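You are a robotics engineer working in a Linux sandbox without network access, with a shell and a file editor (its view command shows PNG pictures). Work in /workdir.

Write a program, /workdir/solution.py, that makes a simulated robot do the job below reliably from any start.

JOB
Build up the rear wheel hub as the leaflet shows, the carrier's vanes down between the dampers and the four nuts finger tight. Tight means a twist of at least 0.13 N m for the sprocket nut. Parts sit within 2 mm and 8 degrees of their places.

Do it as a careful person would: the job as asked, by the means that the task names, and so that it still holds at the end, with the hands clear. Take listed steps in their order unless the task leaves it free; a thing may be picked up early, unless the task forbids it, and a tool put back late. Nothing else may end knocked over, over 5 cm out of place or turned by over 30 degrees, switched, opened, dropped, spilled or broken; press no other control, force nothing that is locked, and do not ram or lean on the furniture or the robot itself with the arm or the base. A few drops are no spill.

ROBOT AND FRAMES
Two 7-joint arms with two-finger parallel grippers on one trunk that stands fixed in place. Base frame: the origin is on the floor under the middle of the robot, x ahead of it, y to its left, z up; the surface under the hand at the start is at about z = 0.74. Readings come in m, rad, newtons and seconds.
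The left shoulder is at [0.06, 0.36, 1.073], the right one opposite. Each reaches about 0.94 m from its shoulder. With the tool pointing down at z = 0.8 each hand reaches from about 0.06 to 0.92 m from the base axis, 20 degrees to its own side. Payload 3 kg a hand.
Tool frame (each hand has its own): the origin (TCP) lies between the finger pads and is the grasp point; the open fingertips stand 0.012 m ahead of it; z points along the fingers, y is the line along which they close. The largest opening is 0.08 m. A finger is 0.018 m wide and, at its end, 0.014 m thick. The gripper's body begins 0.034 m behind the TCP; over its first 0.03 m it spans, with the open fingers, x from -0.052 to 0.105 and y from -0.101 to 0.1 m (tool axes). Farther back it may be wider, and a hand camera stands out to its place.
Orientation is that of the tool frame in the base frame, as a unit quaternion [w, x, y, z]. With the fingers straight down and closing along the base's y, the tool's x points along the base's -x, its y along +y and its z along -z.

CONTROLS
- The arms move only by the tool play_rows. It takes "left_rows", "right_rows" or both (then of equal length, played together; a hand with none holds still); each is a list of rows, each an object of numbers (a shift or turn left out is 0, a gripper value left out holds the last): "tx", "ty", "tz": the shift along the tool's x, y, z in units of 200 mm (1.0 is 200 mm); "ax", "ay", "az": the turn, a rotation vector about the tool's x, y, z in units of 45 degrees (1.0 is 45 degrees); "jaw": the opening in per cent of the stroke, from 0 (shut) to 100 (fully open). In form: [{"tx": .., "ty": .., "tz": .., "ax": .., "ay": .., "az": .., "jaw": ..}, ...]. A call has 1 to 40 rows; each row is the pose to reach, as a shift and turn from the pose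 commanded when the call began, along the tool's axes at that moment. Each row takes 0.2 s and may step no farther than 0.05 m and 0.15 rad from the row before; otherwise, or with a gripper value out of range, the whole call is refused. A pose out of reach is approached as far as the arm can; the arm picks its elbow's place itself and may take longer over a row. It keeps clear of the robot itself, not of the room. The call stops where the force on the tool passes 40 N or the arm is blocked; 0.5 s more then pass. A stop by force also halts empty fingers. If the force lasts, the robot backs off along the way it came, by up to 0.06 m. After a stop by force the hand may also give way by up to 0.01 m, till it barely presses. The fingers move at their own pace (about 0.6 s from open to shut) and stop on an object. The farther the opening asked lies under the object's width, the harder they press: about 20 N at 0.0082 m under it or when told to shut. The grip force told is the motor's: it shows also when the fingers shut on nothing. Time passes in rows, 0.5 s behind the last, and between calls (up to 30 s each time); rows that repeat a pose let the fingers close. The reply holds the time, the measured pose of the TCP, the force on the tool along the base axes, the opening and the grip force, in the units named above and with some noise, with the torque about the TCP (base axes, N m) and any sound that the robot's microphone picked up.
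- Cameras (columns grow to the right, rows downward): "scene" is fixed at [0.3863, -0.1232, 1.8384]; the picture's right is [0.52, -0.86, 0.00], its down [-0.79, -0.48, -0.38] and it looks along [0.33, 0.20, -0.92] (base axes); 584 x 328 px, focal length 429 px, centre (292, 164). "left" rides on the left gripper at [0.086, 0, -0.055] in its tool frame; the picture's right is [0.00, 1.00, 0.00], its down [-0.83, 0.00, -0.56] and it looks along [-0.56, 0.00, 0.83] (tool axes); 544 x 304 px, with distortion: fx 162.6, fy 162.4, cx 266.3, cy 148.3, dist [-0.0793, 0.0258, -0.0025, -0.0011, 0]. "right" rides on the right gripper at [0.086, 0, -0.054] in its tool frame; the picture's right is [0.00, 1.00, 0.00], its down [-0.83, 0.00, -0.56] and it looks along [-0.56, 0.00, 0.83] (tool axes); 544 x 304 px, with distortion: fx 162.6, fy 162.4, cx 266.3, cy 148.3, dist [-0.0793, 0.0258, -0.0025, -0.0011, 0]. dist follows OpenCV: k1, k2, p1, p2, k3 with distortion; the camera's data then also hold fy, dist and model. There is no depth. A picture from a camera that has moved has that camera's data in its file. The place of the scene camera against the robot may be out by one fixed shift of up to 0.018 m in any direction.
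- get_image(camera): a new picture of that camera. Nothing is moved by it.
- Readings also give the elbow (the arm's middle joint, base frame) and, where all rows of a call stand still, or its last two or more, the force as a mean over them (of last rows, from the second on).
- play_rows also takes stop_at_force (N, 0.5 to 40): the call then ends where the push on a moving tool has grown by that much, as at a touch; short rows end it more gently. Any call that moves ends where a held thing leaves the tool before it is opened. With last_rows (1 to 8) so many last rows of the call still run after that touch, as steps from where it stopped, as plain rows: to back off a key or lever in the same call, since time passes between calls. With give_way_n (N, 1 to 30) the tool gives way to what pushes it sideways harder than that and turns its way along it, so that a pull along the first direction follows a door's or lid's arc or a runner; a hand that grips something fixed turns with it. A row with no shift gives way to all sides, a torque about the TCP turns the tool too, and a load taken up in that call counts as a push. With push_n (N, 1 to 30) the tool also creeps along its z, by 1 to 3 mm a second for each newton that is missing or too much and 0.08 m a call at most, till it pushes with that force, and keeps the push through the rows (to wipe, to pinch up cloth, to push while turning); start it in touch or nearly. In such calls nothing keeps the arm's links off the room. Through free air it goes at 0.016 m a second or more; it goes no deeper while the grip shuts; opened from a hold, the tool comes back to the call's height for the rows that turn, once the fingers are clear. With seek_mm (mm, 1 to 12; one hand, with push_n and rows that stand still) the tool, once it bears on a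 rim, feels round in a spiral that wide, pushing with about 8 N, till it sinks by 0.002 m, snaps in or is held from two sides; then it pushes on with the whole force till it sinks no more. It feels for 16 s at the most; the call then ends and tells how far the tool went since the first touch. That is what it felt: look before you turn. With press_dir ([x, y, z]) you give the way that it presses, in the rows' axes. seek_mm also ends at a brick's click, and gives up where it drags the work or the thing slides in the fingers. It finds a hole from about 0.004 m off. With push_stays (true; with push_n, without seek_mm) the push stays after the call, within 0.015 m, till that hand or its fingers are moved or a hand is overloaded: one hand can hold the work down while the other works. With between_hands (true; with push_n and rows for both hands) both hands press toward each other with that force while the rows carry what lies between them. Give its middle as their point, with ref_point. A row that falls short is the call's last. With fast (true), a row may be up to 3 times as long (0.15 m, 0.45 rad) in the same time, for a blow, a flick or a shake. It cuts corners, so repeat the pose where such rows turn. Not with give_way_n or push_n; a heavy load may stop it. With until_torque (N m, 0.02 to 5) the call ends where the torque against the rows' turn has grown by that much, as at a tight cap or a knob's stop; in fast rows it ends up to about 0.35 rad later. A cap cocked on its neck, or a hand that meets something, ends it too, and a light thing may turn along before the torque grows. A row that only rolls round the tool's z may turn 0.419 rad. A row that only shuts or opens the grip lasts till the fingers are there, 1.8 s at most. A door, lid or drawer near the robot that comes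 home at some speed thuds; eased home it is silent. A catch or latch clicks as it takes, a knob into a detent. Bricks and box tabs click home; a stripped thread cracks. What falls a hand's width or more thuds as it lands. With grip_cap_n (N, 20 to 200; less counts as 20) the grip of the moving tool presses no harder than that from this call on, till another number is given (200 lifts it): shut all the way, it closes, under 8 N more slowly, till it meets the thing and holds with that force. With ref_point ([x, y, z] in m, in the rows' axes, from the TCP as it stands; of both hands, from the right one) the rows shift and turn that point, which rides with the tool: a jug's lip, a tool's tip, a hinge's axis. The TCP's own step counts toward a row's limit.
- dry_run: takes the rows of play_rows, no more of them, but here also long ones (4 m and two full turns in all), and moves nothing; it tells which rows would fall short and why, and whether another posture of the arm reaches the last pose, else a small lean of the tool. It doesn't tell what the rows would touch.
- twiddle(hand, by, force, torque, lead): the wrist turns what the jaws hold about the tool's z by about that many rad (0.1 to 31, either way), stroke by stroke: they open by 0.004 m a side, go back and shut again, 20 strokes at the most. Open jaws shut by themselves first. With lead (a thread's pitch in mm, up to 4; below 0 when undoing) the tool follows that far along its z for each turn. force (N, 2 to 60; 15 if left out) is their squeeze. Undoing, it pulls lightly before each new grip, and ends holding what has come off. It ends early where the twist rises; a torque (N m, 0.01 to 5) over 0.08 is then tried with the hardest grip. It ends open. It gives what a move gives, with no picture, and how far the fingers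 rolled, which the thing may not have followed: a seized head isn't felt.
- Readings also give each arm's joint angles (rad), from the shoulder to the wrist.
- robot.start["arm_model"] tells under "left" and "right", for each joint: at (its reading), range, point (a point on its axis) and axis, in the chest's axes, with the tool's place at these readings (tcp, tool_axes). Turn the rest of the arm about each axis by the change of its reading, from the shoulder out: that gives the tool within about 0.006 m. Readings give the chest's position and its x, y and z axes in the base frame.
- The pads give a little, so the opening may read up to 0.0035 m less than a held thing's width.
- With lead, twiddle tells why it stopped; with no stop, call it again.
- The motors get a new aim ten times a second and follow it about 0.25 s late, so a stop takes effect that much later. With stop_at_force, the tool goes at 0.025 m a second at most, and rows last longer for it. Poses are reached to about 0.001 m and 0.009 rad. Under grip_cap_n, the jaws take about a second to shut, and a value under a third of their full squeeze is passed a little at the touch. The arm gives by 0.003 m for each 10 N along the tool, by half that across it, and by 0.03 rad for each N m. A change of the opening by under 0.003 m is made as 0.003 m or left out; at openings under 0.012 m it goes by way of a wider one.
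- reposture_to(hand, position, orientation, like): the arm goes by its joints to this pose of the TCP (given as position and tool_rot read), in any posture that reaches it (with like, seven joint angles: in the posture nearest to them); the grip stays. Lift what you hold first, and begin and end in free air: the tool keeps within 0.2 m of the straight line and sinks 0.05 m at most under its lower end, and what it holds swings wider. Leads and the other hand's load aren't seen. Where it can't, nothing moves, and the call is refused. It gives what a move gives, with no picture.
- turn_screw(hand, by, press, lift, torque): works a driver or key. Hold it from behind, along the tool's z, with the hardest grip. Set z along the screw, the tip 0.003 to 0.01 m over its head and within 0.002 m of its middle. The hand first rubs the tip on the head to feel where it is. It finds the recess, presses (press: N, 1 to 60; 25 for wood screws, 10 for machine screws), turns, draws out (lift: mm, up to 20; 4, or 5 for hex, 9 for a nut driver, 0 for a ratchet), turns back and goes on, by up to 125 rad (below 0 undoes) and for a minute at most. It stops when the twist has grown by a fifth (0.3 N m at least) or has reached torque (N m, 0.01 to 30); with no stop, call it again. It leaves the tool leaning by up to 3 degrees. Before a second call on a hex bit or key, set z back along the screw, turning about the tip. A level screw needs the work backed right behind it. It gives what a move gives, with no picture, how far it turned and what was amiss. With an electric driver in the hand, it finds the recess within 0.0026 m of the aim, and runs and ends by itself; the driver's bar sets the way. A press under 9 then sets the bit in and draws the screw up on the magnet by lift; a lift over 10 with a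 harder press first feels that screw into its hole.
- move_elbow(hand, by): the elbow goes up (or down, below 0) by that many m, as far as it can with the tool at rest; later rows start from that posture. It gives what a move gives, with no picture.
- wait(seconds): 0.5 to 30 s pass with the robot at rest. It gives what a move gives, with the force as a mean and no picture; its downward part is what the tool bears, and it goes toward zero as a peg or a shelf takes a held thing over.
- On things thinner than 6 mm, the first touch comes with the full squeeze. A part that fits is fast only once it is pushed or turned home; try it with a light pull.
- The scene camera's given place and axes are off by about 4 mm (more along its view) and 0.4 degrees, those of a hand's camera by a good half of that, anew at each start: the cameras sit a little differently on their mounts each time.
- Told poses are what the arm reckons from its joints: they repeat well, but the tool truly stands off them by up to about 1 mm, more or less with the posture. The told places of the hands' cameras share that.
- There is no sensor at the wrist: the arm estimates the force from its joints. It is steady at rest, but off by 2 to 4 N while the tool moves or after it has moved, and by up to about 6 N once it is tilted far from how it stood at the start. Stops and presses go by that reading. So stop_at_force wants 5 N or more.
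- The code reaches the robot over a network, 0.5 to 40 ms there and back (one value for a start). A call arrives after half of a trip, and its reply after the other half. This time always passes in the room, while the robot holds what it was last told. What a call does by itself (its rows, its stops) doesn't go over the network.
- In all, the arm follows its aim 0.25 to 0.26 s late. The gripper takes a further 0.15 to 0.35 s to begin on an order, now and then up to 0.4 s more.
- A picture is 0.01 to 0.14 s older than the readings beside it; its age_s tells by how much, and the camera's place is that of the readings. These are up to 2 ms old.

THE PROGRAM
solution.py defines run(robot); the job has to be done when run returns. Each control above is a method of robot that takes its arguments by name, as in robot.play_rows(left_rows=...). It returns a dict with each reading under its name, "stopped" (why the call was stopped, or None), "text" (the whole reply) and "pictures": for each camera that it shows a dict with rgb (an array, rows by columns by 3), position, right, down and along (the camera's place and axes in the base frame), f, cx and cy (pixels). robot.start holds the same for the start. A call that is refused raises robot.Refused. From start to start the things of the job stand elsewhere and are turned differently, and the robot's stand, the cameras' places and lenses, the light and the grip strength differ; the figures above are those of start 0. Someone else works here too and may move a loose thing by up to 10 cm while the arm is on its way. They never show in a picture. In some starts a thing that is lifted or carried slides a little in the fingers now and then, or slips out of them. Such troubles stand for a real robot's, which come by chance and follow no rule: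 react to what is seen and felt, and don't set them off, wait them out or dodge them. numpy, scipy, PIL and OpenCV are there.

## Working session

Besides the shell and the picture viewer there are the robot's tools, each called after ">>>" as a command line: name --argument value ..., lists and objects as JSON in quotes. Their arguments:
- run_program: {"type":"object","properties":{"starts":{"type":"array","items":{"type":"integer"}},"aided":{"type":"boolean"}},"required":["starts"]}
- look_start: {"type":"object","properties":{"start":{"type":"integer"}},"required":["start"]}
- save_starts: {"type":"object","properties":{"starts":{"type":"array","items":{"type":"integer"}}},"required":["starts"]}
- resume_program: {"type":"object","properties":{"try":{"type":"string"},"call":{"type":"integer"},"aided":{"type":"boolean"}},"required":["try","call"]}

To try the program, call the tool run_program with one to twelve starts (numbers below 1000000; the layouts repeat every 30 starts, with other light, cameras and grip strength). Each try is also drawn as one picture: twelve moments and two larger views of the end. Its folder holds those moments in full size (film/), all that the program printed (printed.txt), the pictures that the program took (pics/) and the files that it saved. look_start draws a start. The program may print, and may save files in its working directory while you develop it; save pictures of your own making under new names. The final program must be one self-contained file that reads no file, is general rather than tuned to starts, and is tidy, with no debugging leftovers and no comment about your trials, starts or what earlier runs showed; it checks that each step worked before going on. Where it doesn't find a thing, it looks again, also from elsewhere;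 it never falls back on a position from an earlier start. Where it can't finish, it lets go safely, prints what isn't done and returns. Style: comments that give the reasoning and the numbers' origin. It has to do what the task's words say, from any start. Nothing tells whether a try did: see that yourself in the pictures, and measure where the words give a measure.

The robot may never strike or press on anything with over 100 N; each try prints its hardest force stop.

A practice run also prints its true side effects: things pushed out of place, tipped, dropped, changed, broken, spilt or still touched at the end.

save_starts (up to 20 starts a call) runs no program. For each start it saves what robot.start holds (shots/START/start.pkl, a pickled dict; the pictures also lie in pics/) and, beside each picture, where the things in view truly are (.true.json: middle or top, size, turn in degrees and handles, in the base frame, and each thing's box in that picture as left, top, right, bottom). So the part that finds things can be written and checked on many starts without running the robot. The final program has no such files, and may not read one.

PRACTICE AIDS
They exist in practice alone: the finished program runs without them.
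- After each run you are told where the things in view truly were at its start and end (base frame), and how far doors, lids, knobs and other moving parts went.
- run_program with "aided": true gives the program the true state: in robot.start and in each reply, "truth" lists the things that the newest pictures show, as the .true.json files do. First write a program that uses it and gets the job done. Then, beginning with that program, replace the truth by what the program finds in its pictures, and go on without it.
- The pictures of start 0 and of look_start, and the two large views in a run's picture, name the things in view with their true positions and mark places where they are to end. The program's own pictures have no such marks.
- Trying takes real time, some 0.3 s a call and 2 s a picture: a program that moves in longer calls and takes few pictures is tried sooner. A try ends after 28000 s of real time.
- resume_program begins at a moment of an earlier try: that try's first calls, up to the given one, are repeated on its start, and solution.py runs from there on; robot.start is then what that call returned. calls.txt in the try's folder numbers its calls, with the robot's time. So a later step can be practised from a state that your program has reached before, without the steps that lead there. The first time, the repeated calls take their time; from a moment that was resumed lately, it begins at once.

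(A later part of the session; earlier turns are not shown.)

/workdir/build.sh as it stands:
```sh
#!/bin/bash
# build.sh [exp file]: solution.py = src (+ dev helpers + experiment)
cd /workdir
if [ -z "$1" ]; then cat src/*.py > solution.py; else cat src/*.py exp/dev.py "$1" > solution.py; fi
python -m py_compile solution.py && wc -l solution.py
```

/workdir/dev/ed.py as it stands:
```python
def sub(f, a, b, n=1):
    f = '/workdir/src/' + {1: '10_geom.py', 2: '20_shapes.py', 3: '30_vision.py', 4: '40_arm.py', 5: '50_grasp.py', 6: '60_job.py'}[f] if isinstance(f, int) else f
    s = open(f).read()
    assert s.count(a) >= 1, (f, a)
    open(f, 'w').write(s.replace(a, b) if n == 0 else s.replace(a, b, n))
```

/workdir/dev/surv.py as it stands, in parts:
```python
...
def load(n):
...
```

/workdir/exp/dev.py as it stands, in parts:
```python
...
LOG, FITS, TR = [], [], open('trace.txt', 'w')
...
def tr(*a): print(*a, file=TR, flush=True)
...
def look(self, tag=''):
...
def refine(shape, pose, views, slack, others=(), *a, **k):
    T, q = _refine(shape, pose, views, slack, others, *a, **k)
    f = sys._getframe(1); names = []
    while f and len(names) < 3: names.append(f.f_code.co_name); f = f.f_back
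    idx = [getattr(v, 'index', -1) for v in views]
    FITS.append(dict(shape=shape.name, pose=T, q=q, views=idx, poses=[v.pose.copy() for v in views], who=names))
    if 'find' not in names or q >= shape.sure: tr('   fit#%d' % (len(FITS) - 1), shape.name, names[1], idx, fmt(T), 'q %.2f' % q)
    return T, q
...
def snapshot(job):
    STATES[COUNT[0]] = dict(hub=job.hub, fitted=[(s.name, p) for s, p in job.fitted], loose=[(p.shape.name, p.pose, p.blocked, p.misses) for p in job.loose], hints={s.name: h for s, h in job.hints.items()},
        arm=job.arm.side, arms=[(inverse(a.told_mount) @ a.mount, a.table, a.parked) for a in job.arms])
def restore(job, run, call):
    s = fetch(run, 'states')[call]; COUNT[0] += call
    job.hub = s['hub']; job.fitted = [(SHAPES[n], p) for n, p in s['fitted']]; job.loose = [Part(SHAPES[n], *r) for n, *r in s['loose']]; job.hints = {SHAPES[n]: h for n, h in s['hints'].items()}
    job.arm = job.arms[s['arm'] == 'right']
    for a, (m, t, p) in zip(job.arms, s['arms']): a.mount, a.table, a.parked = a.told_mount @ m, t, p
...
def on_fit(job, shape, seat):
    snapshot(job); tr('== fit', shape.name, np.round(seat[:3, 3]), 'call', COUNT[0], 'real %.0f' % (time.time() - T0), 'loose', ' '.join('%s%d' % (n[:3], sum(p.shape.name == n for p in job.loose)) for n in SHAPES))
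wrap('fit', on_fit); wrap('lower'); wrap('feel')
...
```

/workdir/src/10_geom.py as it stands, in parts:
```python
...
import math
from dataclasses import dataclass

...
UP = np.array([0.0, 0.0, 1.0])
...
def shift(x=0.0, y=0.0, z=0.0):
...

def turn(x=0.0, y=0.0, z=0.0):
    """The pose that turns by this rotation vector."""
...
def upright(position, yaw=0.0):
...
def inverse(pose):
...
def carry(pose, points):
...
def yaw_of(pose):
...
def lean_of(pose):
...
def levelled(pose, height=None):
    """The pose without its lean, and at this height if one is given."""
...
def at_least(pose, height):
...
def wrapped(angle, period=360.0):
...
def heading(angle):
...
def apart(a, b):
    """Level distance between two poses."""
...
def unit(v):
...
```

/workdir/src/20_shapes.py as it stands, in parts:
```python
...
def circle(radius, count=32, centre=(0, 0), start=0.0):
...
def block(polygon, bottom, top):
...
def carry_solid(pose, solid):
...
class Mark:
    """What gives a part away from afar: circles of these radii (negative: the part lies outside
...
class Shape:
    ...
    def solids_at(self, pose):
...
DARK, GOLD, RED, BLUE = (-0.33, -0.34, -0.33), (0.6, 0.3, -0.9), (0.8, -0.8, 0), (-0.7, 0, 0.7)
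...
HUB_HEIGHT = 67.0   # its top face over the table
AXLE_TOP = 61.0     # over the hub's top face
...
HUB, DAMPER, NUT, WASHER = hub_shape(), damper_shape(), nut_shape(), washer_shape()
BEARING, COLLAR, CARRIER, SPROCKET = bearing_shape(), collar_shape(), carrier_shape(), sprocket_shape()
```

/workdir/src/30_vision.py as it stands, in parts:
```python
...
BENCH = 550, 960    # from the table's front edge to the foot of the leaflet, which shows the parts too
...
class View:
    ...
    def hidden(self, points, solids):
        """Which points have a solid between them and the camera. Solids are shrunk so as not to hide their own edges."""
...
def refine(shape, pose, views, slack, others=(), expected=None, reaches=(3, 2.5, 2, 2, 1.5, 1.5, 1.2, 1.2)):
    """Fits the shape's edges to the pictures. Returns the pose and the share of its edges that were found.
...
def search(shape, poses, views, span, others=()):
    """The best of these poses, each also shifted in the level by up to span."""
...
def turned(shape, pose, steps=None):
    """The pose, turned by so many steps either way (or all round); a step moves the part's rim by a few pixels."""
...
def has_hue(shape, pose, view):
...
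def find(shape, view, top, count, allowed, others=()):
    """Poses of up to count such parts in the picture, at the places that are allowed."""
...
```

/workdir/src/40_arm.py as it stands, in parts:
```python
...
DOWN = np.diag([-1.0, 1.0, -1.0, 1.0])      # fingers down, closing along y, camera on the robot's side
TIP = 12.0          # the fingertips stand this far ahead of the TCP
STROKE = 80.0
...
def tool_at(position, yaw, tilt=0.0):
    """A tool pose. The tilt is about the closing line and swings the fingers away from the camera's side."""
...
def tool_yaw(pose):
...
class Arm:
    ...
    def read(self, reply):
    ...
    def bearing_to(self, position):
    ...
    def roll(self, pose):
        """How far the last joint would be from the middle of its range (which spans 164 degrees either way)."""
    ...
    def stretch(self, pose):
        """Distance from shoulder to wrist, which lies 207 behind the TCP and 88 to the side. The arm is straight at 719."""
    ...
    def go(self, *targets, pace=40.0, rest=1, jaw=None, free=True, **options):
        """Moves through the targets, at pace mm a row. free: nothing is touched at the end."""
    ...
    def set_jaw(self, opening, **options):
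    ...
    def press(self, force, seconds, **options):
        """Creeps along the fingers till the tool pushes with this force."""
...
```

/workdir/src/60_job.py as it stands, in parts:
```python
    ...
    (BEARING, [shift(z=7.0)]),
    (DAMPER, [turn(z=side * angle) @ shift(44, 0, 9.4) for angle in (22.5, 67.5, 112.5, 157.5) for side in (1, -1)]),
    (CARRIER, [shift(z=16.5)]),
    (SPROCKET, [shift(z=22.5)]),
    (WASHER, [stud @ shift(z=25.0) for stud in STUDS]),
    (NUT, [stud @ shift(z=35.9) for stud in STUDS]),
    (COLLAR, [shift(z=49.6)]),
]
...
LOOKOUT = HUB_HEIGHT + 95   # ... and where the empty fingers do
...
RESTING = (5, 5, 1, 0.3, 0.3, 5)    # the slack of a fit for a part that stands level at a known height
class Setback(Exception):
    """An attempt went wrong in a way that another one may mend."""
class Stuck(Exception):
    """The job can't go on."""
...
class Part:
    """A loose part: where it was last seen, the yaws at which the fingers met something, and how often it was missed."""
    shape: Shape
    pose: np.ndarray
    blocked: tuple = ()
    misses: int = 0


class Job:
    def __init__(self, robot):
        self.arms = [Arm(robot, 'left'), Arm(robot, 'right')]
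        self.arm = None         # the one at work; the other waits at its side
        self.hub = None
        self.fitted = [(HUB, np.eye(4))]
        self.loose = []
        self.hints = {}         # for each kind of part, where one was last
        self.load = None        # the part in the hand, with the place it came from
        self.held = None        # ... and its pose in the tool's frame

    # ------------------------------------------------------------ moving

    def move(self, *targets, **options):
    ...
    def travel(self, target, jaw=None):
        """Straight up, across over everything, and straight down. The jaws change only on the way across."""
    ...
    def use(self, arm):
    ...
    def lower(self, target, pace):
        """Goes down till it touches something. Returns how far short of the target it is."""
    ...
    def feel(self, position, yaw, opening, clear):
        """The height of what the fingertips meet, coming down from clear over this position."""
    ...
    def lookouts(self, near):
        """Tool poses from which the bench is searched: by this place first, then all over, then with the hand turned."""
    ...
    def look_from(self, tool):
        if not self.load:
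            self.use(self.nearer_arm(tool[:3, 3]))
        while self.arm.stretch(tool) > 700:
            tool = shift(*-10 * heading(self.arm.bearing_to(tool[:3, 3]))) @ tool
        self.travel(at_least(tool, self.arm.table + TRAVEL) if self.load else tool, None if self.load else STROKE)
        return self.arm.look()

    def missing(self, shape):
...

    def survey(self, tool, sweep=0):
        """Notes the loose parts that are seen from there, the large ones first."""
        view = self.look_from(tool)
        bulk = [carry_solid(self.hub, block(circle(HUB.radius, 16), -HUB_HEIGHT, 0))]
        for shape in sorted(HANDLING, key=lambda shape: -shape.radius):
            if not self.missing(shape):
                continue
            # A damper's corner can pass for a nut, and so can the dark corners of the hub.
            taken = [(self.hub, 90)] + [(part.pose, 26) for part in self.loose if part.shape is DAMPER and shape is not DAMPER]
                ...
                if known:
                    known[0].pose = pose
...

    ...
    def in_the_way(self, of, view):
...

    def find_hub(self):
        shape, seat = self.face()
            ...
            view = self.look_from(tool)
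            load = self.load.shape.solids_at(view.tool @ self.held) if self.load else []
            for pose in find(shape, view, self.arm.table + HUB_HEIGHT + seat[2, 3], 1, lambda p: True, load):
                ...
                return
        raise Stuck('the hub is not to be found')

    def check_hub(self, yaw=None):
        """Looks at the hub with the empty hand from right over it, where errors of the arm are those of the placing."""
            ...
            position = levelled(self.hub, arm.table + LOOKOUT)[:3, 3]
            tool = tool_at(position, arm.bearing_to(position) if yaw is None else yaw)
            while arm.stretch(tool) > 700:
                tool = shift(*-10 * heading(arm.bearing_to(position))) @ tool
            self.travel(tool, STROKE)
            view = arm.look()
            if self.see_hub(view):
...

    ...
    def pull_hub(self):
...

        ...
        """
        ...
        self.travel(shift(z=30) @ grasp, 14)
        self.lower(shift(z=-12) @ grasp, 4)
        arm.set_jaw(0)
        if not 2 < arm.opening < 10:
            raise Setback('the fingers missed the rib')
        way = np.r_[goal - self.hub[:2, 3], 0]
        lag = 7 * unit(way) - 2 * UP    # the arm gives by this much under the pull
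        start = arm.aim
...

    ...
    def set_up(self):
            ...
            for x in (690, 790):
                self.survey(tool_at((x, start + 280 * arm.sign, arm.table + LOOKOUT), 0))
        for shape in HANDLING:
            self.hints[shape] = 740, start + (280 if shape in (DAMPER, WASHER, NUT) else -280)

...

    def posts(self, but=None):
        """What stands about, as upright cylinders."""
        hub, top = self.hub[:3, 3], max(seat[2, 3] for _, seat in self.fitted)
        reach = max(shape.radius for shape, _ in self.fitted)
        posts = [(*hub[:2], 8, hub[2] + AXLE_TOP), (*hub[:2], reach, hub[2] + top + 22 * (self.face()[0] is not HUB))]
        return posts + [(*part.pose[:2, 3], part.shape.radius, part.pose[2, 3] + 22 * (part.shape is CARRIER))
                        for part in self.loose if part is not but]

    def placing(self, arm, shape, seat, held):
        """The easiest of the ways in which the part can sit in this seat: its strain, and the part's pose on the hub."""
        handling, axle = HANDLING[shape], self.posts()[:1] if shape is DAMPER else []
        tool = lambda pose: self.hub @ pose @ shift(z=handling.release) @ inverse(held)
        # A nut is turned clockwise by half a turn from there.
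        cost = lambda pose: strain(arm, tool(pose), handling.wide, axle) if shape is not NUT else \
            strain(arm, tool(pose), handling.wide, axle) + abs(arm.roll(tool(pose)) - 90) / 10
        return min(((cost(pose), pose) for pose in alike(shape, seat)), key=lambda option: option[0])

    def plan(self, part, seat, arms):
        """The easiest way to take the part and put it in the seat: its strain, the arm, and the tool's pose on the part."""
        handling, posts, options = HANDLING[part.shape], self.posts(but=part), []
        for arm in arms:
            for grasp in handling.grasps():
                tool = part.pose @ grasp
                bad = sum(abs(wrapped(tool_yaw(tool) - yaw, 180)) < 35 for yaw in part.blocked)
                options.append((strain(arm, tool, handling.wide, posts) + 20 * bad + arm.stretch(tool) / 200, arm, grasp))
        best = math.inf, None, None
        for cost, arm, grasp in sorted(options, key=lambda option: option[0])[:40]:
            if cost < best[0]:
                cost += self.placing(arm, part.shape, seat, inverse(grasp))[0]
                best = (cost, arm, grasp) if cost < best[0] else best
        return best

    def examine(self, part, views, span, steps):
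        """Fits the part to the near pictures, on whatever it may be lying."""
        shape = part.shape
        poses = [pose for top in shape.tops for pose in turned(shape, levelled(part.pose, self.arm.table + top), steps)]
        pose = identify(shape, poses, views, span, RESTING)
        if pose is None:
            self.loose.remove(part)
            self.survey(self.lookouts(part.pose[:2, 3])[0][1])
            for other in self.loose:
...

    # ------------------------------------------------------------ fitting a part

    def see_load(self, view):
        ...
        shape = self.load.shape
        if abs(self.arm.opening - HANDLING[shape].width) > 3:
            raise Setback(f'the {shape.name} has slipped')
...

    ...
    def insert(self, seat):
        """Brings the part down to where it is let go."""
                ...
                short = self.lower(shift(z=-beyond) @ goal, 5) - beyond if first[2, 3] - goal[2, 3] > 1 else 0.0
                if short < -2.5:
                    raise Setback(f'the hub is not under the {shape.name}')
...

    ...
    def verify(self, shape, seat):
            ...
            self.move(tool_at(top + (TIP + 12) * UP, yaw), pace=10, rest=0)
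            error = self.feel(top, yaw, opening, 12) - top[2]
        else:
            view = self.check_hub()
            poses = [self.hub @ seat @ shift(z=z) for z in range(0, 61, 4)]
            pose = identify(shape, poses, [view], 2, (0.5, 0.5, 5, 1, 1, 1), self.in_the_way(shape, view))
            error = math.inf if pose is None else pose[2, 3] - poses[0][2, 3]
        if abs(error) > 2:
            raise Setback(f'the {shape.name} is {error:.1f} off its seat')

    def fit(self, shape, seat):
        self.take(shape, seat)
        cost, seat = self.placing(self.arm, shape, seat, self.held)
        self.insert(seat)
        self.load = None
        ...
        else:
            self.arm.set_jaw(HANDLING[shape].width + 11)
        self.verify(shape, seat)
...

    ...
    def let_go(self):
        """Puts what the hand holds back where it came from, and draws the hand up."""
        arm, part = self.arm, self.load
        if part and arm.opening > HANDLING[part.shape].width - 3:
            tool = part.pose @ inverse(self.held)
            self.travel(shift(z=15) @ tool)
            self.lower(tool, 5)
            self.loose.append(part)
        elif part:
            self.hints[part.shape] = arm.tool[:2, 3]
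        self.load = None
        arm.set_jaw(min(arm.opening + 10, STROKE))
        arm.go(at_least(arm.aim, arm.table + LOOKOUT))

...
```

```bash
cd /workdir/dev && cat > e_a.py <<'EOF'
from ed import sub
# ---- shapes
sub(2, '''    the circle), blurred by so much, at this level under its top, and in this tone."""
    radii: tuple
    blur: float
''', '''    the circle), blurred by so much, at this level under its top, and in this tone."""
    sure: float             # the share of its edges that has to be found there; most look-alikes stay under it
    radii: tuple
    blur: float
''')
sub(2, '''    sure: float             # the share of its edges that has to be found; look-alikes stay under it
''', '''    sure: float             # the share of its edges that has to be found from near by
''')
sub(2, '''    hue: object = None      # a test of the colours of its middle, of its top and of what lies around it
''', '''    hue: object = None      # a test of the colours of its middle, of its top and of what lies around it
    posts: tuple = None     # upright cylinders (x, y, radius, top) that enclose it, where one of its radius won't do
''')
sub(2, '''        return [carry_solid(pose, solid) for solid in self.solids]
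''', '''        return [carry_solid(pose, solid) for solid in self.solids]

    def posts_at(self, pose):
        return [np.insert(carry(pose, (x, y, top)), 2, radius) for x, y, radius, top in self.posts or [(0, 0, self.radius, 0)]]
''')
sub(2, "(HUB_HEIGHT,), Mark((rim, bore), 1.5), 0.5, period=90)", "(HUB_HEIGHT,), Mark(0.42, (rim, bore), 1.5), 0.42, period=90,\n                 posts=((0, 0, 8, AXLE_TOP), (0, 0, rim, 0), (0, 0, flange, -ledge)))")
sub(2, "Mark((21,), 5, 12, DARK), 0.8,", "Mark(0.75, (21,), 5, 12, DARK), 0.6,")
sub(2, "Mark((10,), 2, 5, DARK), 0.58,", "Mark(0.6, (10,), 2, 5, DARK), 0.6,")
sub(2, "(14.5, 6.5, 2.5),\n                 Mark((radius, bore), 0.8), 0.55,", "(15, 6.5, 2.5),\n                 Mark(0.42, (radius, bore), 0.8), 0.55,")
sub(2, "Mark((outer, -inner), 1, 0, RED), 0.6,", "Mark(0.55, (outer, -inner), 1, 0, RED), 0.55,")
sub(2, "Mark((radius,), 2, 5, BLUE), 0.4,", "Mark(0.6, (radius,), 2, 5, BLUE), 0.45,")
sub(2, "Mark((disc,), 1.5), 0.6, period=90)", "Mark(0.5, (disc,), 1.5), 0.45, period=90,\n                 posts=((0, 0, disc, 0), *((*centre, radius, height) for radius, height, centre in posts)))")
sub(2, "Mark((-bore, 80), 2.5, 0, GOLD), 0.6,", "Mark(0.5, (-bore, 80), 2.5, 0, GOLD), 0.5,")
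# ---- vision
sub(3, "angles = np.arange(0, shape.period, step) if", "angles = np.arange(0, shape.period, step) - shape.period / 2 if")
sub(3, '''def identify(shape, poses, views, span, slack, others=()):
    """The pose of the part that lies about like one of these, or None if the pictures don't show one."""
    pose, share = refine(shape, search(shape, poses, views, span, others), views, slack, others)
''', '''def match(shape, poses, views, span, slack, others=()):
    """The best fit of a part that lies about like one of these poses, and the share of its edges that were found."""
    return refine(shape, search(shape, poses, views, span, others), views, slack, others)


def identify(shape, *how):
    """That fit, or None if the pictures don't show such a part."""
    pose, share = match(shape, *how)
''')
sub(3, '''def find(shape, view, top, count, allowed, others=()):
    """Poses of up to count such parts in the picture, at the places that are allowed."""''', '''def find(shape, view, top, count, allowed, yaw=0.0, others=()):
    """Up to count such parts in the picture, at the places that are allowed, as (pose, share of edges found)."""''')
sub(3, "shape.radius for pose in found):", "shape.radius for pose, _ in found):")
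sub(3, '''            pose = identify(shape, turned(shape, upright(position)), [view], span, (5, 5, 2, 0.3, 0.3, 10), others)
            if pose is not None and has_hue(shape, pose, view):
                found.append(levelled(pose))''', '''            pose, share = match(shape, turned(shape, upright(position, yaw)), [view], span, (5, 5, 2, 0.3, 0.3, 10), others)
            if share >= shape.mark.sure and has_hue(shape, pose, view):
                found.append((levelled(pose), share))''')
# ---- arm
sub(4, '''    def play(self, poses''', '''    def within_reach(self, pose, stretch=700):
        """The pose, drawn toward the shoulder if it lies too far out."""
        while self.stretch(pose) > stretch:
            pose = shift(*-2 * heading(self.bearing_to(pose[:3, 3]))) @ pose
        return pose

    def play(self, poses''')
sub(4, '''            poses[-1][:3, 3] = start[:3, 3] + share * way
        return poses
''', '''            poses[-1][:3, 3] = start[:3, 3] + share * way
        # A leaning hand swings its wrist outward as it turns.
        farthest = max(708, self.stretch(start), self.stretch(target)) + 1
        return [self.within_reach(pose, farthest) for pose in poses]
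''')
sub(4, "pace=40.0", "pace=32.0")
EOF
python e_a.py && cat > /workdir/src/50_grasp.py <<'EOF'


# ---------------------------------------------------------------- grips

@dataclass(eq=False)
class Handling:
    """How a part is held and put in its seat. Heights count from where it is when seated."""
    grips: list         # (position, yaw) of the tool on the part, and the opening that this grip reads
    wide: float         # the opening with which the fingers go round it
    entry: float        # under this height it may meet the axle, a stud or its neighbours
    release: float      # it is let go here, where it is well guided and the hand is still clear
    probe: tuple        # the opening with which the fingertips then feel it, and how far over its top
    tilt: float = 35.0  # how far the hand may lean while it seats it
    spare: float = 3.5  # the grip still holds when the fingertips come to rest this much higher

    def grasps(self, tilt):
        """Poses of the tool on the part, each with its opening."""
        return [(tool_at(position, yaw, lean), width) for position, yaw, width in self.grips for lean in np.arange(-tilt, tilt + 1, 5)]


def all_round(height, width, step=15, start=0):
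    return [((0, 0, height), yaw, width) for yaw in range(start, 360, step)]


HANDLING = {
    # The palm would meet the axle before the bearing is down, and the fingertips can't reach it there.
    BEARING: Handling(all_round(3, 34.3), 48, 68, 18, None, spare=6.5),
    # One pad lies on a slanting side and the other on the wide end's corner, so the wedge can't squirt out.
    # The grip by its ends is of no use next to the axle, but serves to move it aside.
    DAMPER: Handling([((6.9, -2.9 * side, 6), 22.5 * side + flip, 34.3) for side in (1, -1) for flip in (0, 180)]
                     + all_round(6, 27, 180, 90), 48, 24.5, 9, (0, 0), tilt=15),
    # These two are taken by the boss and through the windows, between the studs.
    CARRIER: Handling(all_round(15, 38.6, 90, 45), 58, 68.5, 0, (20, 20), tilt=10),
    SPROCKET: Handling(all_round(3, 59.7, 90, 45), 78, 44.5, 3, (48, 0), tilt=15),
    WASHER: Handling(all_round(7, 21.1), 38, 15, 5.8, (14, 0), tilt=25),
    # A nut is screwed on by the wrist, so it has to sit square in the hand. It goes 3 onto the stud's plain tip.
    NUT: Handling(all_round(3.5, 16.5, 60), 33, 12.5, 9.2, (12.5, 0), tilt=0),
    COLLAR: Handling(all_round(3, 25.3), 40, 23.5, 1.5, (18, 0), spare=6.5),
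}


def hand_outline(opening):
    """Points on the fingers, the palm and the camera, in the tool's frame."""
    fingers = [(x, side * (opening / 2 + y), z) for x in (-9, 0, 9) for side in (1, -1)
               for y, z in ((0, TIP), (14, TIP), (19, -12), (26, -34))]
    palm = [(x, y, z) for x, z in ((-32, -60), (-22, -34), (0, -34), (22, -34), (32, -60)) for y in range(-100, 101, 10)]
    bulge = [(x, y, -45) for x in (-42, -52) for y in range(-30, 31, 10)]
    camera = [(x, y, -33 if x < 70 else -40) for x in range(35, 106, 10) for y in range(-24, 25, 8)]
    return np.array(fingers + palm + bulge + camera, float)


def clearance(tool, opening, posts, table):
    """The least room between the hand and upright cylinders (x, y, radius, top), the trays' rims or the leaflet."""
    points = carry(tool, hand_outline(opening))
    posts = np.array(posts, float).reshape(-1, 4)
    beside = np.linalg.norm(points[:, None, :2] - posts[:, :2], axis=-1) - posts[:, 2]
    from_posts = np.maximum(beside, points[:, 2:] - posts[:, 3]).min(initial=math.inf)
    from_rims = points[24:, 2].min() - (table + 17)     # the fingertips feel their own way past a rim
    from_leaflet = (BENCH[1] + 10 + 0.2 * (points[:, 2] - table) - points[:, 0]).min()      # it leans back
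    return min(from_posts, from_rims, from_leaflet)


def strain(arm, tool, opening, posts):
    """How awkward a pose of the hand is; infinite where it can't be had."""
    if abs(arm.roll(tool)) > 150 or arm.stretch(tool) > 712:
        return math.inf
    room = clearance(tool, opening, posts, arm.table)
    if room < 0:
        return math.inf
    askew = abs(wrapped(tool_yaw(tool) - arm.bearing_to(tool[:3, 3])))
    return askew / 90 + lean_of(tool @ DOWN) / 5 + max(0.0, arm.stretch(tool) - 695) / 3 + max(0.0, 8 - room)


def alike(shape, pose):
    """All poses in which the part would sit in the same way."""
    return [pose @ turn(z=angle) for angle in np.arange(0, 360, shape.period or 15)]
EOF
cat /workdir/dev/surv.py | head -30; cat /workdir/exp/none.py
```

```text
exec(open('/workdir/dev/lib.py').read())
STARTS = [0,2,3,5,6,8,11,13,20,22,25,27]
NAMES = dict(hub='wheel hub', damper='damper', nut='nut', washer='washer', bearing='bearing', collar='collar', carrier='carrier', sprocket='gold sprocket')
def load(n):
    log = pickle.load(open('/workdir/runs/022_start%d/log.pkl' % n, 'rb'))
    T = pickle.load(open('/workdir/runs/022_start%d/truth.pkl' % n, 'rb'))
    things = {}
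    for t in T:
        for x in t or []:
            things[(x['name'], tuple(x['centre']))] = x
    return [logview(e) for e in log], list(things.values())
def true_of(things, name):
    return [np.array([t['centre'][0]*1000, t['centre'][1]*1000, t['foot_top_z'][1]*1000, t['yaw']]) for t in things if NAMES[name] in t['name']]
if __name__ == '__main__' and len(sys.argv) > 1 and sys.argv[1] == 'list':
    for n in STARTS:
        V, th = load(n)
        print(n, {k: len(true_of(th, k)) for k in NAMES}, set(t['name'] for t in th) if n == 0 else '')
```

```bash
cd /workdir/dev && cat > e_b.py <<'EOF'
from ed import sub
s = open('/workdir/src/60_job.py').read()
def cut(a, b, new):
    global s
    i = s.index(a); j = s.index(b, i)
    s = s[:i] + new + s[j:]
def rep(a, b):
    global s
    assert s.count(a) == 1, (s.count(a), a)
    s = s.replace(a, b)
rep("shift(44, 0, 9.4)", "shift(44, 0, 8.9)")
rep("shift(z=25.0)", "shift(z=25.7)")
rep("shift(z=35.9)", "shift(z=36.7)")
rep("shift(z=49.6)", "shift(z=50.7)")
rep('''    """A loose part: where it was last seen, the yaws at which the fingers met something, and how often it was missed."""
    shape: Shape
    pose: np.ndarray
    blocked: tuple = ()
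    misses: int = 0
''', '''    """A loose part, as it was last seen."""
    shape: Shape
    pose: np.ndarray
    share: float            # of its edges that were found; 0 once it has been sought there in vain
    misses: int = 0         # how often the hand has gone for it
    blocked: tuple = ()     # the yaws at which the fingers met something
''')
rep('''        self.hints = {}         # for each kind of part, where one was last
        self.load = None        # the part in the hand, with the place it came from
        self.held = None        # ... and its pose in the tool's frame
''', '''        self.hints = {}         # for each kind of part, where one was last
        self.vacant = []        # free spots on the tray, where dampers stood
        self.load = None        # the part in the hand, with the place it came from
        self.held = None        # ... its pose in the tool's frame
        self.width = None       # ... and the opening with which it was taken
''')
rep('''        while self.arm.stretch(tool) > 700:
            tool = shift(*-10 * heading(self.arm.bearing_to(tool[:3, 3]))) @ tool
        self.travel(at_least(tool''', '''        tool = self.arm.within_reach(tool)
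        self.travel(at_least(tool''')
cut("    def survey(", "    def find_hub(", '''    def survey(self, tool, shapes, sweep=0):
        """Notes the loose parts of these kinds that are seen from there."""
        view = self.look_from(tool)
        bulk = [carry_solid(self.hub, block(circle(HUB.radius, 16), -HUB_HEIGHT, 0))]
        for shape in sorted(shapes, key=lambda shape: -shape.radius):
            # Details of a larger part can pass for a small one. Only the sprocket has room under it.
            taken = [(self.hub, 90)] + [(part.pose, part.shape.radius + 4) for part in self.loose
                                        if part.share and shape.radius + 2 < part.shape.radius < SPROCKET.radius]
            allowed = lambda p: all(math.dist(p[:2], pose[:2, 3]) > room for pose, room in taken) and not view.hidden(p[None], bulk)[0]
            top = self.arm.table + shape.tops[sweep % len(shape.tops)]
            for pose, share in find(shape, view, top, self.missing(shape) + 1, allowed):
                known = [part for part in self.loose if part.shape is shape and apart(part.pose, pose) < max(shape.radius, 15)]
                if not known:
                    self.loose.append(Part(shape, pose, share))
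                elif share > known[0].share:
                    known[0].pose, known[0].share = pose, share

    def candidates(self, shape):
        """The likeliest loose parts of this kind. While none is likely the search goes on, and the bar is lowered."""
        promise = lambda part: part.share - 0.15 * part.misses - math.dist(part.pose[:2, 3], self.hints[shape]) / 1000
        for looks, (sweep, tool) in enumerate(self.lookouts(self.hints[shape])):
            bar = shape.mark.sure - 0.2 - 0.05 * looks
            parts = [part for part in self.loose if part.shape is shape and part.share and promise(part) > bar]
            if parts:
                return sorted(parts, key=promise)[-self.missing(shape):]
            self.survey(tool, [shape], sweep)
        raise Stuck(f'no {shape.name} is to be found')

    def face(self):
        """The uppermost large part of the hub, by which it is located, with all that hides it; and that part's seat."""
        shape, seat = [(shape, seat) for shape, seat in self.fitted if shape.large][-1]
        return replace(shape, solids=[solid for other, pose in self.fitted for solid in other.solids_at(inverse(seat) @ pose)]), seat

    def load_solids(self, view):
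        return self.load.shape.solids_at(view.tool @ self.held) if self.load else []

    def see_hub(self, view):
        """Corrects the hub's pose by a picture. Tells whether it is about where it was."""
        shape, seat = self.face()
        height = self.arm.table + HUB_HEIGHT
        poses = turned(shape, levelled(self.hub, height) @ seat, 1)
        pose = identify(shape, poses, [view], 6, (5, 5, 0.3, 0.3, 0.3, 5), self.load_solids(view))
        if pose is not None:
            self.hub = levelled(pose @ inverse(seat), height)
        return pose is not None

''')
cut("            load = self.load.shape.solids_at", "        raise Stuck('the hub is not to be found')", '''            top = self.arm.table + HUB_HEIGHT + seat[2, 3]
            for pose, _ in find(shape, view, top, 1, lambda p: True, yaw_of(last @ seat), self.load_solids(view)):
                self.hub = pose @ inverse(seat)
                return
''')
rep('''            tool = tool_at(position, arm.bearing_to(position) if yaw is None else yaw)
            while arm.stretch(tool) > 700:
                tool = shift(*-10 * heading(arm.bearing_to(position))) @ tool
            self.travel(tool, STROKE)
''', '''            self.travel(arm.within_reach(tool_at(position, arm.bearing_to(position) if yaw is None else yaw)), STROKE)
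''')
rep('''        self.lower(shift(z=-12) @ grasp, 4)
        arm.set_jaw(0)
''', '''        self.lower(shift(z=-12) @ grasp, 4)
        self.move(shift(z=1) @ arm.aim, free=False)     # leaning on the hub would brake it
        arm.set_jaw(0)
''')
rep("lag = 7 * unit(way) - 2 * UP    #", "lag = 7 * unit(way)     #")
rep("arm.table + LOOKOUT), 0))\n        for shape in HANDLING", "arm.table + LOOKOUT), 0), HANDLING)\n        for shape in HANDLING")
cut("    def posts(", "    # ------------------------------------------------------------ fitting a part", '''    def posts(self, but=None):
        """What stands about, as upright cylinders."""
        standing = [(shape, self.hub @ seat) for shape, seat in self.fitted]
        standing += [(part.shape, part.pose) for part in self.loose if part.share and part is not but]
        return [post for shape, pose in standing for post in shape.posts_at(pose)]

    def seating(self, arm, shape, held, seat):
        """The easiest of the ways in which a held part can sit in this seat: its strain, and the part's pose on the hub."""
        handling, axle = HANDLING[shape], self.posts()[:1] if shape is DAMPER else []

        def cost(pose):
            tool = self.hub @ pose @ shift(z=handling.release) @ inverse(held)
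            # A nut is turned clockwise by half a turn from there.
            return strain(arm, tool, handling.wide, axle) + (shape is NUT) * abs(arm.roll(tool) - 90) / 10
        return min(((cost(pose), pose) for pose in alike(shape, seat)), key=lambda option: option[0])

    def parking(self, arm, part, held):
        """The easiest way to stand a held part on a free spot: its strain, and the part's pose there."""
        shape, posts = part.shape, self.posts(but=part)
        free = [spot for spot in self.vacant if all(math.dist(spot[:2, 3], post[:2]) > post[2] + shape.radius for post in posts)]
        poses = [pose for spot in free for pose in alike(shape, spot @ shift(z=shape.tops[-1]))]
        options = [(strain(arm, pose @ inverse(held), HANDLING[shape].wide, posts), pose) for pose in poses]
        return min(options, key=lambda option: option[0], default=(math.inf, None))

    def plan(self, part, tilt, goal):
        """The easiest way to take the part and put it down, of which goal(arm, held) tells the strain."""
        handling, posts, options = HANDLING[part.shape], self.posts(but=part), []
        for arm in self.arms:
            for grasp, width in handling.grasps(tilt):
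                tool = part.pose @ grasp
                bad = sum(abs(wrapped(tool_yaw(tool) - yaw, 180)) < 35 for yaw in part.blocked)
                cost = strain(arm, tool, handling.wide, posts) + 20 * bad + arm.stretch(tool) / 200
                options.append(Plan(cost, part, arm, grasp, width))
        best = Plan(math.inf, part)
        for plan in sorted(options, key=lambda plan: plan.cost)[:40]:
            if plan.cost < best.cost:
                plan.cost += goal(plan.arm, inverse(plan.grasp))[0]
                best = min(best, plan, key=lambda plan: plan.cost)
        return best

    def examine(self, part, views, span, steps):
        """Fits the part to the near pictures, on whatever it may be lying."""
        shape, eye, fits = part.shape, views[0].pose[:3, 3], []
        for top in shape.tops:
            sight = part.pose[:3, 3] - eye
            pose = upright(eye + sight * (self.arm.table + top - eye[2]) / sight[2], yaw_of(part.pose))
            fits.append(match(shape, turned(shape, pose, steps), views, span, RESTING))
        pose, share = max(fits, key=lambda fit: fit[1])
        if share < shape.sure:
            part.share = 0.0
            self.survey(self.lookouts(part.pose[:2, 3])[0][1], [shape])
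            raise Setback(f'the {shape.name} is not where it was')
        part.pose = levelled(pose)

    def take(self, plan):
        part, arm, grasp = plan.part, plan.arm, plan.grasp
        shape, handling = part.shape, HANDLING[part.shape]
        part.misses += 1
        self.use(arm)
        # From a little beyond, the camera looks down more steeply, so an error in height tells less on the place.
        tool = part.pose @ grasp
        spots = [shift(*beyond * heading(tool_yaw(tool)) + over * UP) @ tool for beyond, over in ((40, 45), (20, 60), (0, 80))]
        self.travel(next((spot for spot in spots if strain(arm, spot, STROKE, self.posts()) < plan.cost + 3), spots[-1]), STROKE)
        views = [arm.look()]
        self.examine(part, views, 12, 2)
        self.move(shift(z=25) @ part.pose @ grasp, jaw=handling.wide, rest=2)
        views.append(arm.look())
        self.examine(part, views, 3, 0)
        # A tray's rim, or the table under a flat part, lets the fingertips down less far.
        short = self.lower(part.pose @ grasp, 10)
        if short > handling.spare:
            part.blocked += (tool_yaw(arm.tool),)
            raise Setback(f'the fingers met something by the {shape.name}')
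        if short > 1.5:
            self.move(shift(z=0.5) @ arm.aim, free=False)
        arm.set_jaw(0)
        if not -3 < arm.opening - plan.width < 1.5:
            raise Setback(f'the grip on the {shape.name} is {arm.opening:.1f} wide')
        # The fingers centre the part between them; along the pads it stays where it was.
        miss = (inverse(arm.tool) @ part.pose @ grasp)[:3, 3]
        self.loose.remove(part)
        self.hints[shape] = part.pose[:2, 3]
        self.load, self.held, self.width = part, shift(miss[0], 0, miss[2]) @ inverse(grasp), arm.opening
        self.move(shift(z=25) @ arm.aim, pace=10, rest=0)

    def put_down(self, pose):
        part, tool = self.load, pose @ inverse(self.held)
        self.travel(shift(z=15) @ tool)
        self.lower(tool, 5)
        self.arm.set_jaw(self.arm.opening + 10)
        part.pose, self.load = pose, None
        self.loose.append(part)

    def fetch(self, shape, seat):
        """Takes a part so that it can go into the seat. One that lies too awkwardly for that is moved first."""
        parts, goal = self.candidates(shape), lambda arm, held: self.seating(arm, shape, held, seat)
        # Those next to the hub go first, since it grows into the hand's way.
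        rank = lambda plan: plan.cost + 10 * plan.part.misses + min(apart(plan.part.pose, self.hub), 220) / 5
        plan = min((self.plan(part, HANDLING[shape].tilt, goal) for part in parts), key=rank)
        if plan.cost == math.inf:
            aside = min((self.plan(part, 35, lambda arm, held: self.parking(arm, part, held)) for part in parts), key=rank)
            if aside.cost == math.inf:
                for part in parts:
                    part.misses += 3
                raise Setback(f'the {shape.name} is out of reach')
            self.take(aside)
            self.put_down(self.parking(self.arm, aside.part, self.held)[1])
            return False
        if shape.large:     # it will hide most of the hub
            self.use(plan.arm)
            self.check_hub(tool_yaw(self.hub @ goal(plan.arm, inverse(plan.grasp))[1] @ plan.grasp))
        self.take(plan)
        if shape is DAMPER:
            self.vacant.append(plan.part.pose @ shift(z=-DAMPER.tops[-1]))
        return True

''')
rep('''class Job:
''', '''@dataclass(eq=False)
class Plan:
    """How to take a part: the strain of it, the arm, the tool's pose on the part, and the opening to expect."""
    cost: float
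    part: Part
    arm: Arm = None
    grasp: np.ndarray = None
    width: float = None


class Job:
''')
rep("abs(self.arm.opening - HANDLING[shape].width) > 3:", "abs(self.arm.opening - self.width) > 3:")
rep("                if short < -2.5:", "                if beyond and short < -2.5:")
rep("1, 1, 1), self.in_the_way(shape, view))", "1, 1, 1), HUB.solids_at(self.hub))")
rep('''        self.take(shape, seat)
        cost, seat = self.placing(self.arm, shape, seat, self.held)
''', '''        if not self.fetch(shape, seat):
            return False
        seat = self.seating(self.arm, shape, self.held, seat)[1]
''')
rep("self.arm.set_jaw(HANDLING[shape].width + 11)", "self.arm.set_jaw(self.width + 11)")
cut("        arm, part = self.arm, self.load\n        if part and", "        arm.go(at_least(arm.aim, arm.table + LOOKOUT))", '''        arm, part = self.arm, self.load
        if part and arm.opening > self.width - 3:
            self.put_down(part.pose)
        else:
            self.load = None
            arm.set_jaw(arm.opening + 10)
        if part:
            self.hints[part.shape] = arm.tool[:2, 3]
''')
rep("tries=6", "tries=12")
rep('''            error = self.feel(top, yaw, opening, 12) - top[2]
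''', '''            error = self.feel(top, yaw, opening, 12) - top[2]
            if error > 2:
                self.arm.press(25, 1.0)
                error = self.feel(top, yaw, opening, 12) - top[2]
''')
rep('''        if abs(error) > 2:
            raise Setback(f'the {shape.name} is {error:.1f} off its seat')
''', '''        if error > 2:
            raise Stuck(f'the {shape.name} stays {error:.1f} over its seat')
        if error < -2:
            raise Setback(f'the {shape.name} is not in its seat')
''')
rep("error = math.inf if pose is None", "error = -math.inf if pose is None")
open('/workdir/src/60_job.py', 'w').write(s)
sub(1, "from dataclasses import dataclass", "from dataclasses import dataclass, replace")
sub('/workdir/exp/dev.py', "(p.shape.name, p.pose, p.blocked, p.misses)", "(p.shape.name, p.pose, p.share, p.misses, p.blocked)")
sub('/workdir/exp/dev.py', "arm=job.arm.side, arms", "vacant=list(job.vacant), arm=job.arm.side, arms")
sub('/workdir/exp/dev.py', "    job.arm = job.arms[s['arm'] == 'right']", "    job.arm = job.arms[s['arm'] == 'right']; job.vacant = s['vacant']")
sub('/workdir/exp/dev.py', "sum(p.shape.name == n for p in job.loose)", "sum(p.shape.name == n and p.share > 0 for p in job.loose)")
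sub('/workdir/exp/dev.py', "while f and len(names) < 3", "while f and len(names) < 4")
sub('/workdir/exp/dev.py', "if 'find' not in names or q >= shape.sure: tr('   fit#%d' % (len(FITS) - 1), shape.name, names[1],", "if 'find' not in names or q >= shape.mark.sure: tr('   fit#%d' % (len(FITS) - 1), shape.name, [n for n in names if n not in ('match', 'identify')][0],")
EOF
python e_b.py && cd .. && ./build.sh exp/none.py && python -m pyflakes src/*.py 2>/dev/null | head -0; cat src/*.py > tmp/all.py; python -m pyflakes tmp/all.py 2>&1 | head
```

```text
1413 solution.py
python3.13: No module named pyflakes
```

```bash
cd /workdir/dev && python - <<'EOF'
from ed import sub
sub(6, '''        options = [(strain(arm, pose @ inverse(held), HANDLING[shape].wide, posts), pose) for pose in poses]
        return min(options, key=lambda option: option[0], default=(math.inf, None))''', '''        cost = lambda pose: strain(arm, pose @ inverse(held), HANDLING[shape].wide, posts) + max(0.0, 220 - apart(pose, self.hub)) / 5
        return min(((cost(pose), pose) for pose in poses), key=lambda option: option[0], default=(math.inf, None))''')
EOF
cd .. && ./build.sh exp/none.py
```

```text
1413 solution.py
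```

>>> run_program --starts '[36,50,38,52]'

```text
start 36: the program ran to its end; ended at 1234 s after 827 calls; force stops 0; side effects: none; picture: runs/026_start36/film.png
truly, at the start (base frame, m): rear wheel hub middle [0.832, -0.036, 0.803], turned -84.0 degrees; wheel bearing middle [0.625, -0.368, 0.751], turned -172.0 degrees; rubber damper middle [0.624, 0.326, 0.756], turned 5.0 degrees; rubber damper middle [0.629, 0.259, 0.756], turned -1.0 degrees; rubber damper middle [0.635, 0.191, 0.756], turned 12.0 degrees; rubber damper middle [0.64, 0.123, 0.756], turned 3.0 degrees; rubber damper middle [0.692, 0.332, 0.756], turned 5.0 degrees; rubber damper middle [0.697, 0.264, 0.756], turned -1.0 degrees; rubber damper middle [0.703, 0.196, 0.756], turned 12.0 degrees; rubber damper middle [0.708, 0.129, 0.756], turned 3.0 degrees; sprocket carrier middle [0.672, -0.249, 0.767], turned -94.0 degrees; gold sprocket middle [0.792, -0.39, 0.767], turned -94.0 degrees; steel washer middle [0.822, 0.33, 0.753], turned -85.0 degrees; steel washer middle [0.827, 0.271, 0.753], turned -85.0 degrees; steel washer middle [0.832, 0.211, 0.753], turned -85.0 degrees; steel washer middle [0.837, 0.151, 0.753], turned -85.0 degrees
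truly, at the end (base frame, m): rear wheel hub middle [0.644, -0.039, 0.803], turned -84.0 degrees; rubber damper middle [0.665, -0.078, 0.804], turned -62.0 degrees; rubber damper middle [0.605, -0.059, 0.804], turned -152.0 degrees; rubber damper middle [0.632, -0.082, 0.804], turned -107.0 degrees; sprocket carrier middle [0.644, -0.039, 0.823], turned -86.0 degrees; gold sprocket middle [0.645, -0.038, 0.827], turned -86.0 degrees; steel washer middle [0.698, -0.034, 0.831], turned -125.0 degrees; steel washer middle [0.64, 0.015, 0.831], turned -111.0 degrees; steel washer middle [0.591, -0.042, 0.831], turned -111.0 degrees; steel washer middle [0.649, -0.092, 0.831], turned -110.0 degrees; blue axle collar middle [0.645, -0.039, 0.851], turned -52.0 degrees; sprocket nut middle [0.698, -0.035, 0.838], turned 135.0 degrees; sprocket nut middle [0.648, -0.093, 0.838], turned -134.0 degrees; sprocket nut middle [0.64, 0.015, 0.838], turned -14.0 degrees; sprocket nut middle [0.59, -0.043, 0.838], turned -163.0 degrees; beige sprocket tray middle [0.74, -0.329, 0.755], turned -94.0 degrees
Trying again to fit a nut: stopped in row 3 (left hand): the held thing left the tool; the commanded pose is now the measured one
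Trying again to fit a nut: stopped in row 3 (left hand): the held thing left the tool; the commanded pose is now the measured one
The hub is built up and the nuts are tight.
real 1176 s, sim 1234 s, 827 calls, 106 looks

start 50: the program ran to its end; ended at 1264 s after 827 calls; force stops 1, the hardest at 40 N; side effects: none; picture: runs/026_start50/film.png
truly, at the start (base frame, m): rear wheel hub middle [0.839, -0.103, 0.803], turned -94.0 degrees; wheel bearing middle [0.632, -0.533, 0.751], turned -93.0 degrees; rubber damper middle [0.627, 0.247, 0.756], turned 0.0 degrees; rubber damper middle [0.627, 0.179, 0.756], turned -6.0 degrees; rubber damper middle [0.627, 0.111, 0.756], turned 7.0 degrees; rubber damper middle [0.627, 0.043, 0.756], turned -2.0 degrees; rubber damper middle [0.695, 0.247, 0.756], turned 0.0 degrees; rubber damper middle [0.695, 0.179, 0.756], turned -6.0 degrees; rubber damper middle [0.695, 0.111, 0.756], turned 7.0 degrees; rubber damper middle [0.695, 0.043, 0.756], turned -2.0 degrees; sprocket carrier middle [0.656, -0.336, 0.767], turned -90.0 degrees; gold sprocket middle [0.786, -0.467, 0.767], turned -90.0 degrees; steel washer middle [0.825, 0.235, 0.753], turned -90.0 degrees; steel washer middle [0.825, 0.175, 0.753], turned -90.0 degrees; steel washer middle [0.825, 0.115, 0.753], turned -90.0 degrees; steel washer middle [0.825, 0.055, 0.753], turned -90.0 degrees
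truly, at the end (base frame, m): rear wheel hub middle [0.647, -0.105, 0.803], turned -94.0 degrees; rubber damper middle [0.66, -0.148, 0.804], turned -72.0 degrees; rubber damper middle [0.627, -0.145, 0.804], turned -117.0 degrees; sprocket carrier middle [0.647, -0.105, 0.823], turned -96.0 degrees; gold sprocket middle [0.648, -0.105, 0.827], turned -6.0 degrees; steel washer middle [0.701, -0.111, 0.831], turned -104.0 degrees; steel washer middle [0.652, -0.052, 0.831], turned -104.0 degrees; steel washer middle [0.593, -0.1, 0.831], turned -105.0 degrees; steel washer middle [0.642, -0.159, 0.831], turned -106.0 degrees; blue axle collar middle [0.647, -0.105, 0.851], turned -77.0 degrees; sprocket nut middle [0.593, -0.1, 0.838], turned -120.0 degrees; sprocket nut middle [0.652, -0.052, 0.838], turned -92.0 degrees; sprocket nut middle [0.642, -0.159, 0.838], turned -93.0 degrees; sprocket nut middle [0.701, -0.111, 0.838], turned -123.0 degrees; beige sprocket tray middle [0.73, -0.41, 0.755], turned -90.0 degrees; green damper tray middle [0.725, 0.145, 0.747], turned -90.0 degrees
Trying again to bring the hub within reach: stopped in row 4 (right hand): the force on the tool passed its limit at 40 N (the readings are from after the stop); the commanded pose is now the measured one
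The hub is built up and the nuts are tight.
real 1221 s, sim 1264 s, 827 calls, 104 looks

start 38: the program ran to its end; ended at 1307 s after 834 calls; force stops 1, the hardest at 40 N; side effects: none; picture: runs/026_start38/film.png
truly, at the start (base frame, m): rear wheel hub middle [0.826, -0.128, 0.803], turned -85.0 degrees; wheel bearing middle [0.625, -0.503, 0.751], turned 178.0 degrees; rubber damper middle [0.612, 0.263, 0.756], turned 169.0 degrees; rubber damper middle [0.627, 0.179, 0.756], turned -6.0 degrees; rubber damper middle [0.627, 0.111, 0.756], turned 7.0 degrees; rubber damper middle [0.627, 0.043, 0.756], turned -2.0 degrees; rubber damper middle [0.695, 0.247, 0.756], turned 0.0 degrees; rubber damper middle [0.695, 0.179, 0.756], turned -6.0 degrees; rubber damper middle [0.695, 0.111, 0.756], turned 7.0 degrees; rubber damper middle [0.695, 0.043, 0.756], turned -2.0 degrees; sprocket carrier middle [0.656, -0.336, 0.767], turned -90.0 degrees; gold sprocket middle [0.786, -0.467, 0.767], turned -90.0 degrees; steel washer middle [0.825, 0.235, 0.753], turned -90.0 degrees; steel washer middle [0.825, 0.175, 0.753], turned -90.0 degrees; steel washer middle [0.825, 0.115, 0.753], turned -90.0 degrees; steel washer middle [0.825, 0.055, 0.753], turned -90.0 degrees
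truly, at the end (base frame, m): rear wheel hub middle [0.64, -0.112, 0.803], turned -86.0 degrees; rubber damper middle [0.66, -0.152, 0.804], turned -63.0 degrees; rubber damper middle [0.627, -0.154, 0.804], turned -108.0 degrees; rubber damper middle [0.6, -0.131, 0.804], turned -153.0 degrees; sprocket carrier middle [0.64, -0.112, 0.823], turned -87.0 degrees; gold sprocket middle [0.641, -0.111, 0.827], turned 3.0 degrees; steel washer middle [0.694, -0.109, 0.831], turned -110.0 degrees; steel washer middle [0.638, -0.058, 0.831], turned -118.0 degrees; steel washer middle [0.587, -0.114, 0.831], turned -117.0 degrees; steel washer middle [0.643, -0.165, 0.831], turned -118.0 degrees; blue axle collar middle [0.64, -0.112, 0.851], turned -77.0 degrees; sprocket nut middle [0.637, -0.058, 0.838], turned -79.0 degrees; sprocket nut middle [0.643, -0.166, 0.838], turned -141.0 degrees; sprocket nut middle [0.586, -0.114, 0.838], turned -108.0 degrees; sprocket nut middle [0.694, -0.109, 0.838], turned -110.0 degrees; beige sprocket tray middle [0.73, -0.41, 0.755], turned -90.0 degrees
Trying again to fit a damper: the damper is not where it was
The hub is built up and the nuts are tight.
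real 1223 s, sim 1307 s, 834 calls, 105 looks

start 52: the program ran to its end; ended at 1371 s after 889 calls; force stops 0; side effects: none; picture: runs/026_start52/film.png
truly, at the start (base frame, m): rear wheel hub middle [0.827, -0.126, 0.803], turned -86.0 degrees; wheel bearing middle [0.616, -0.465, 0.751], turned 43.0 degrees; rubber damper middle [0.652, 0.251, 0.756], turned -2.0 degrees; rubber damper middle [0.651, 0.183, 0.756], turned -8.0 degrees; rubber damper middle [0.649, 0.115, 0.756], turned 5.0 degrees; rubber damper middle [0.647, 0.047, 0.756], turned -4.0 degrees; rubber damper middle [0.737, 0.241, 0.756], turned -138.0 degrees; rubber damper middle [0.74, 0.174, 0.756], turned -156.0 degrees; rubber damper middle [0.717, 0.113, 0.756], turned 5.0 degrees; rubber damper middle [0.715, 0.045, 0.756], turned -4.0 degrees; sprocket carrier middle [0.656, -0.336, 0.767], turned -90.0 degrees; gold sprocket middle [0.786, -0.467, 0.767], turned -90.0 degrees; steel washer middle [0.85, 0.234, 0.753], turned -92.0 degrees; steel washer middle [0.848, 0.174, 0.753], turned -92.0 degrees; steel washer middle [0.847, 0.114, 0.753], turned -92.0 degrees; steel washer middle [0.845, 0.054, 0.753], turned -92.0 degrees
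truly, at the end (base frame, m): rear wheel hub middle [0.641, -0.11, 0.803], turned -87.0 degrees; rubber damper middle [0.627, -0.152, 0.804], turned -109.0 degrees; rubber damper middle [0.66, -0.15, 0.804], turned -64.0 degrees; rubber damper middle [0.601, -0.129, 0.804], turned -154.0 degrees; sprocket carrier middle [0.641, -0.11, 0.823], turned -88.0 degrees; gold sprocket middle [0.642, -0.109, 0.827], turned 2.0 degrees; steel washer middle [0.695, -0.107, 0.831], turned -113.0 degrees; steel washer middle [0.639, -0.056, 0.831], turned -119.0 degrees; steel washer middle [0.588, -0.111, 0.831], turned -119.0 degrees; steel washer middle [0.643, -0.163, 0.831], turned -113.0 degrees; blue axle collar middle [0.641, -0.11, 0.851], turned -73.0 degrees; sprocket nut middle [0.695, -0.108, 0.838], turned -115.0 degrees; sprocket nut middle [0.639, -0.056, 0.838], turned 97.0 degrees; sprocket nut middle [0.587, -0.112, 0.838], turned 68.0 degrees; sprocket nut middle [0.643, -0.164, 0.838], turned -144.0 degrees; beige sprocket tray middle [0.73, -0.41, 0.755], turned -90.0 degrees
Trying again to fit a damper: the damper does not go in
Trying again to fit a damper: the damper does not go in
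The hub is built up and the nuts are tight.
real 1277 s, sim 1371 s, 889 calls, 112 looks
```

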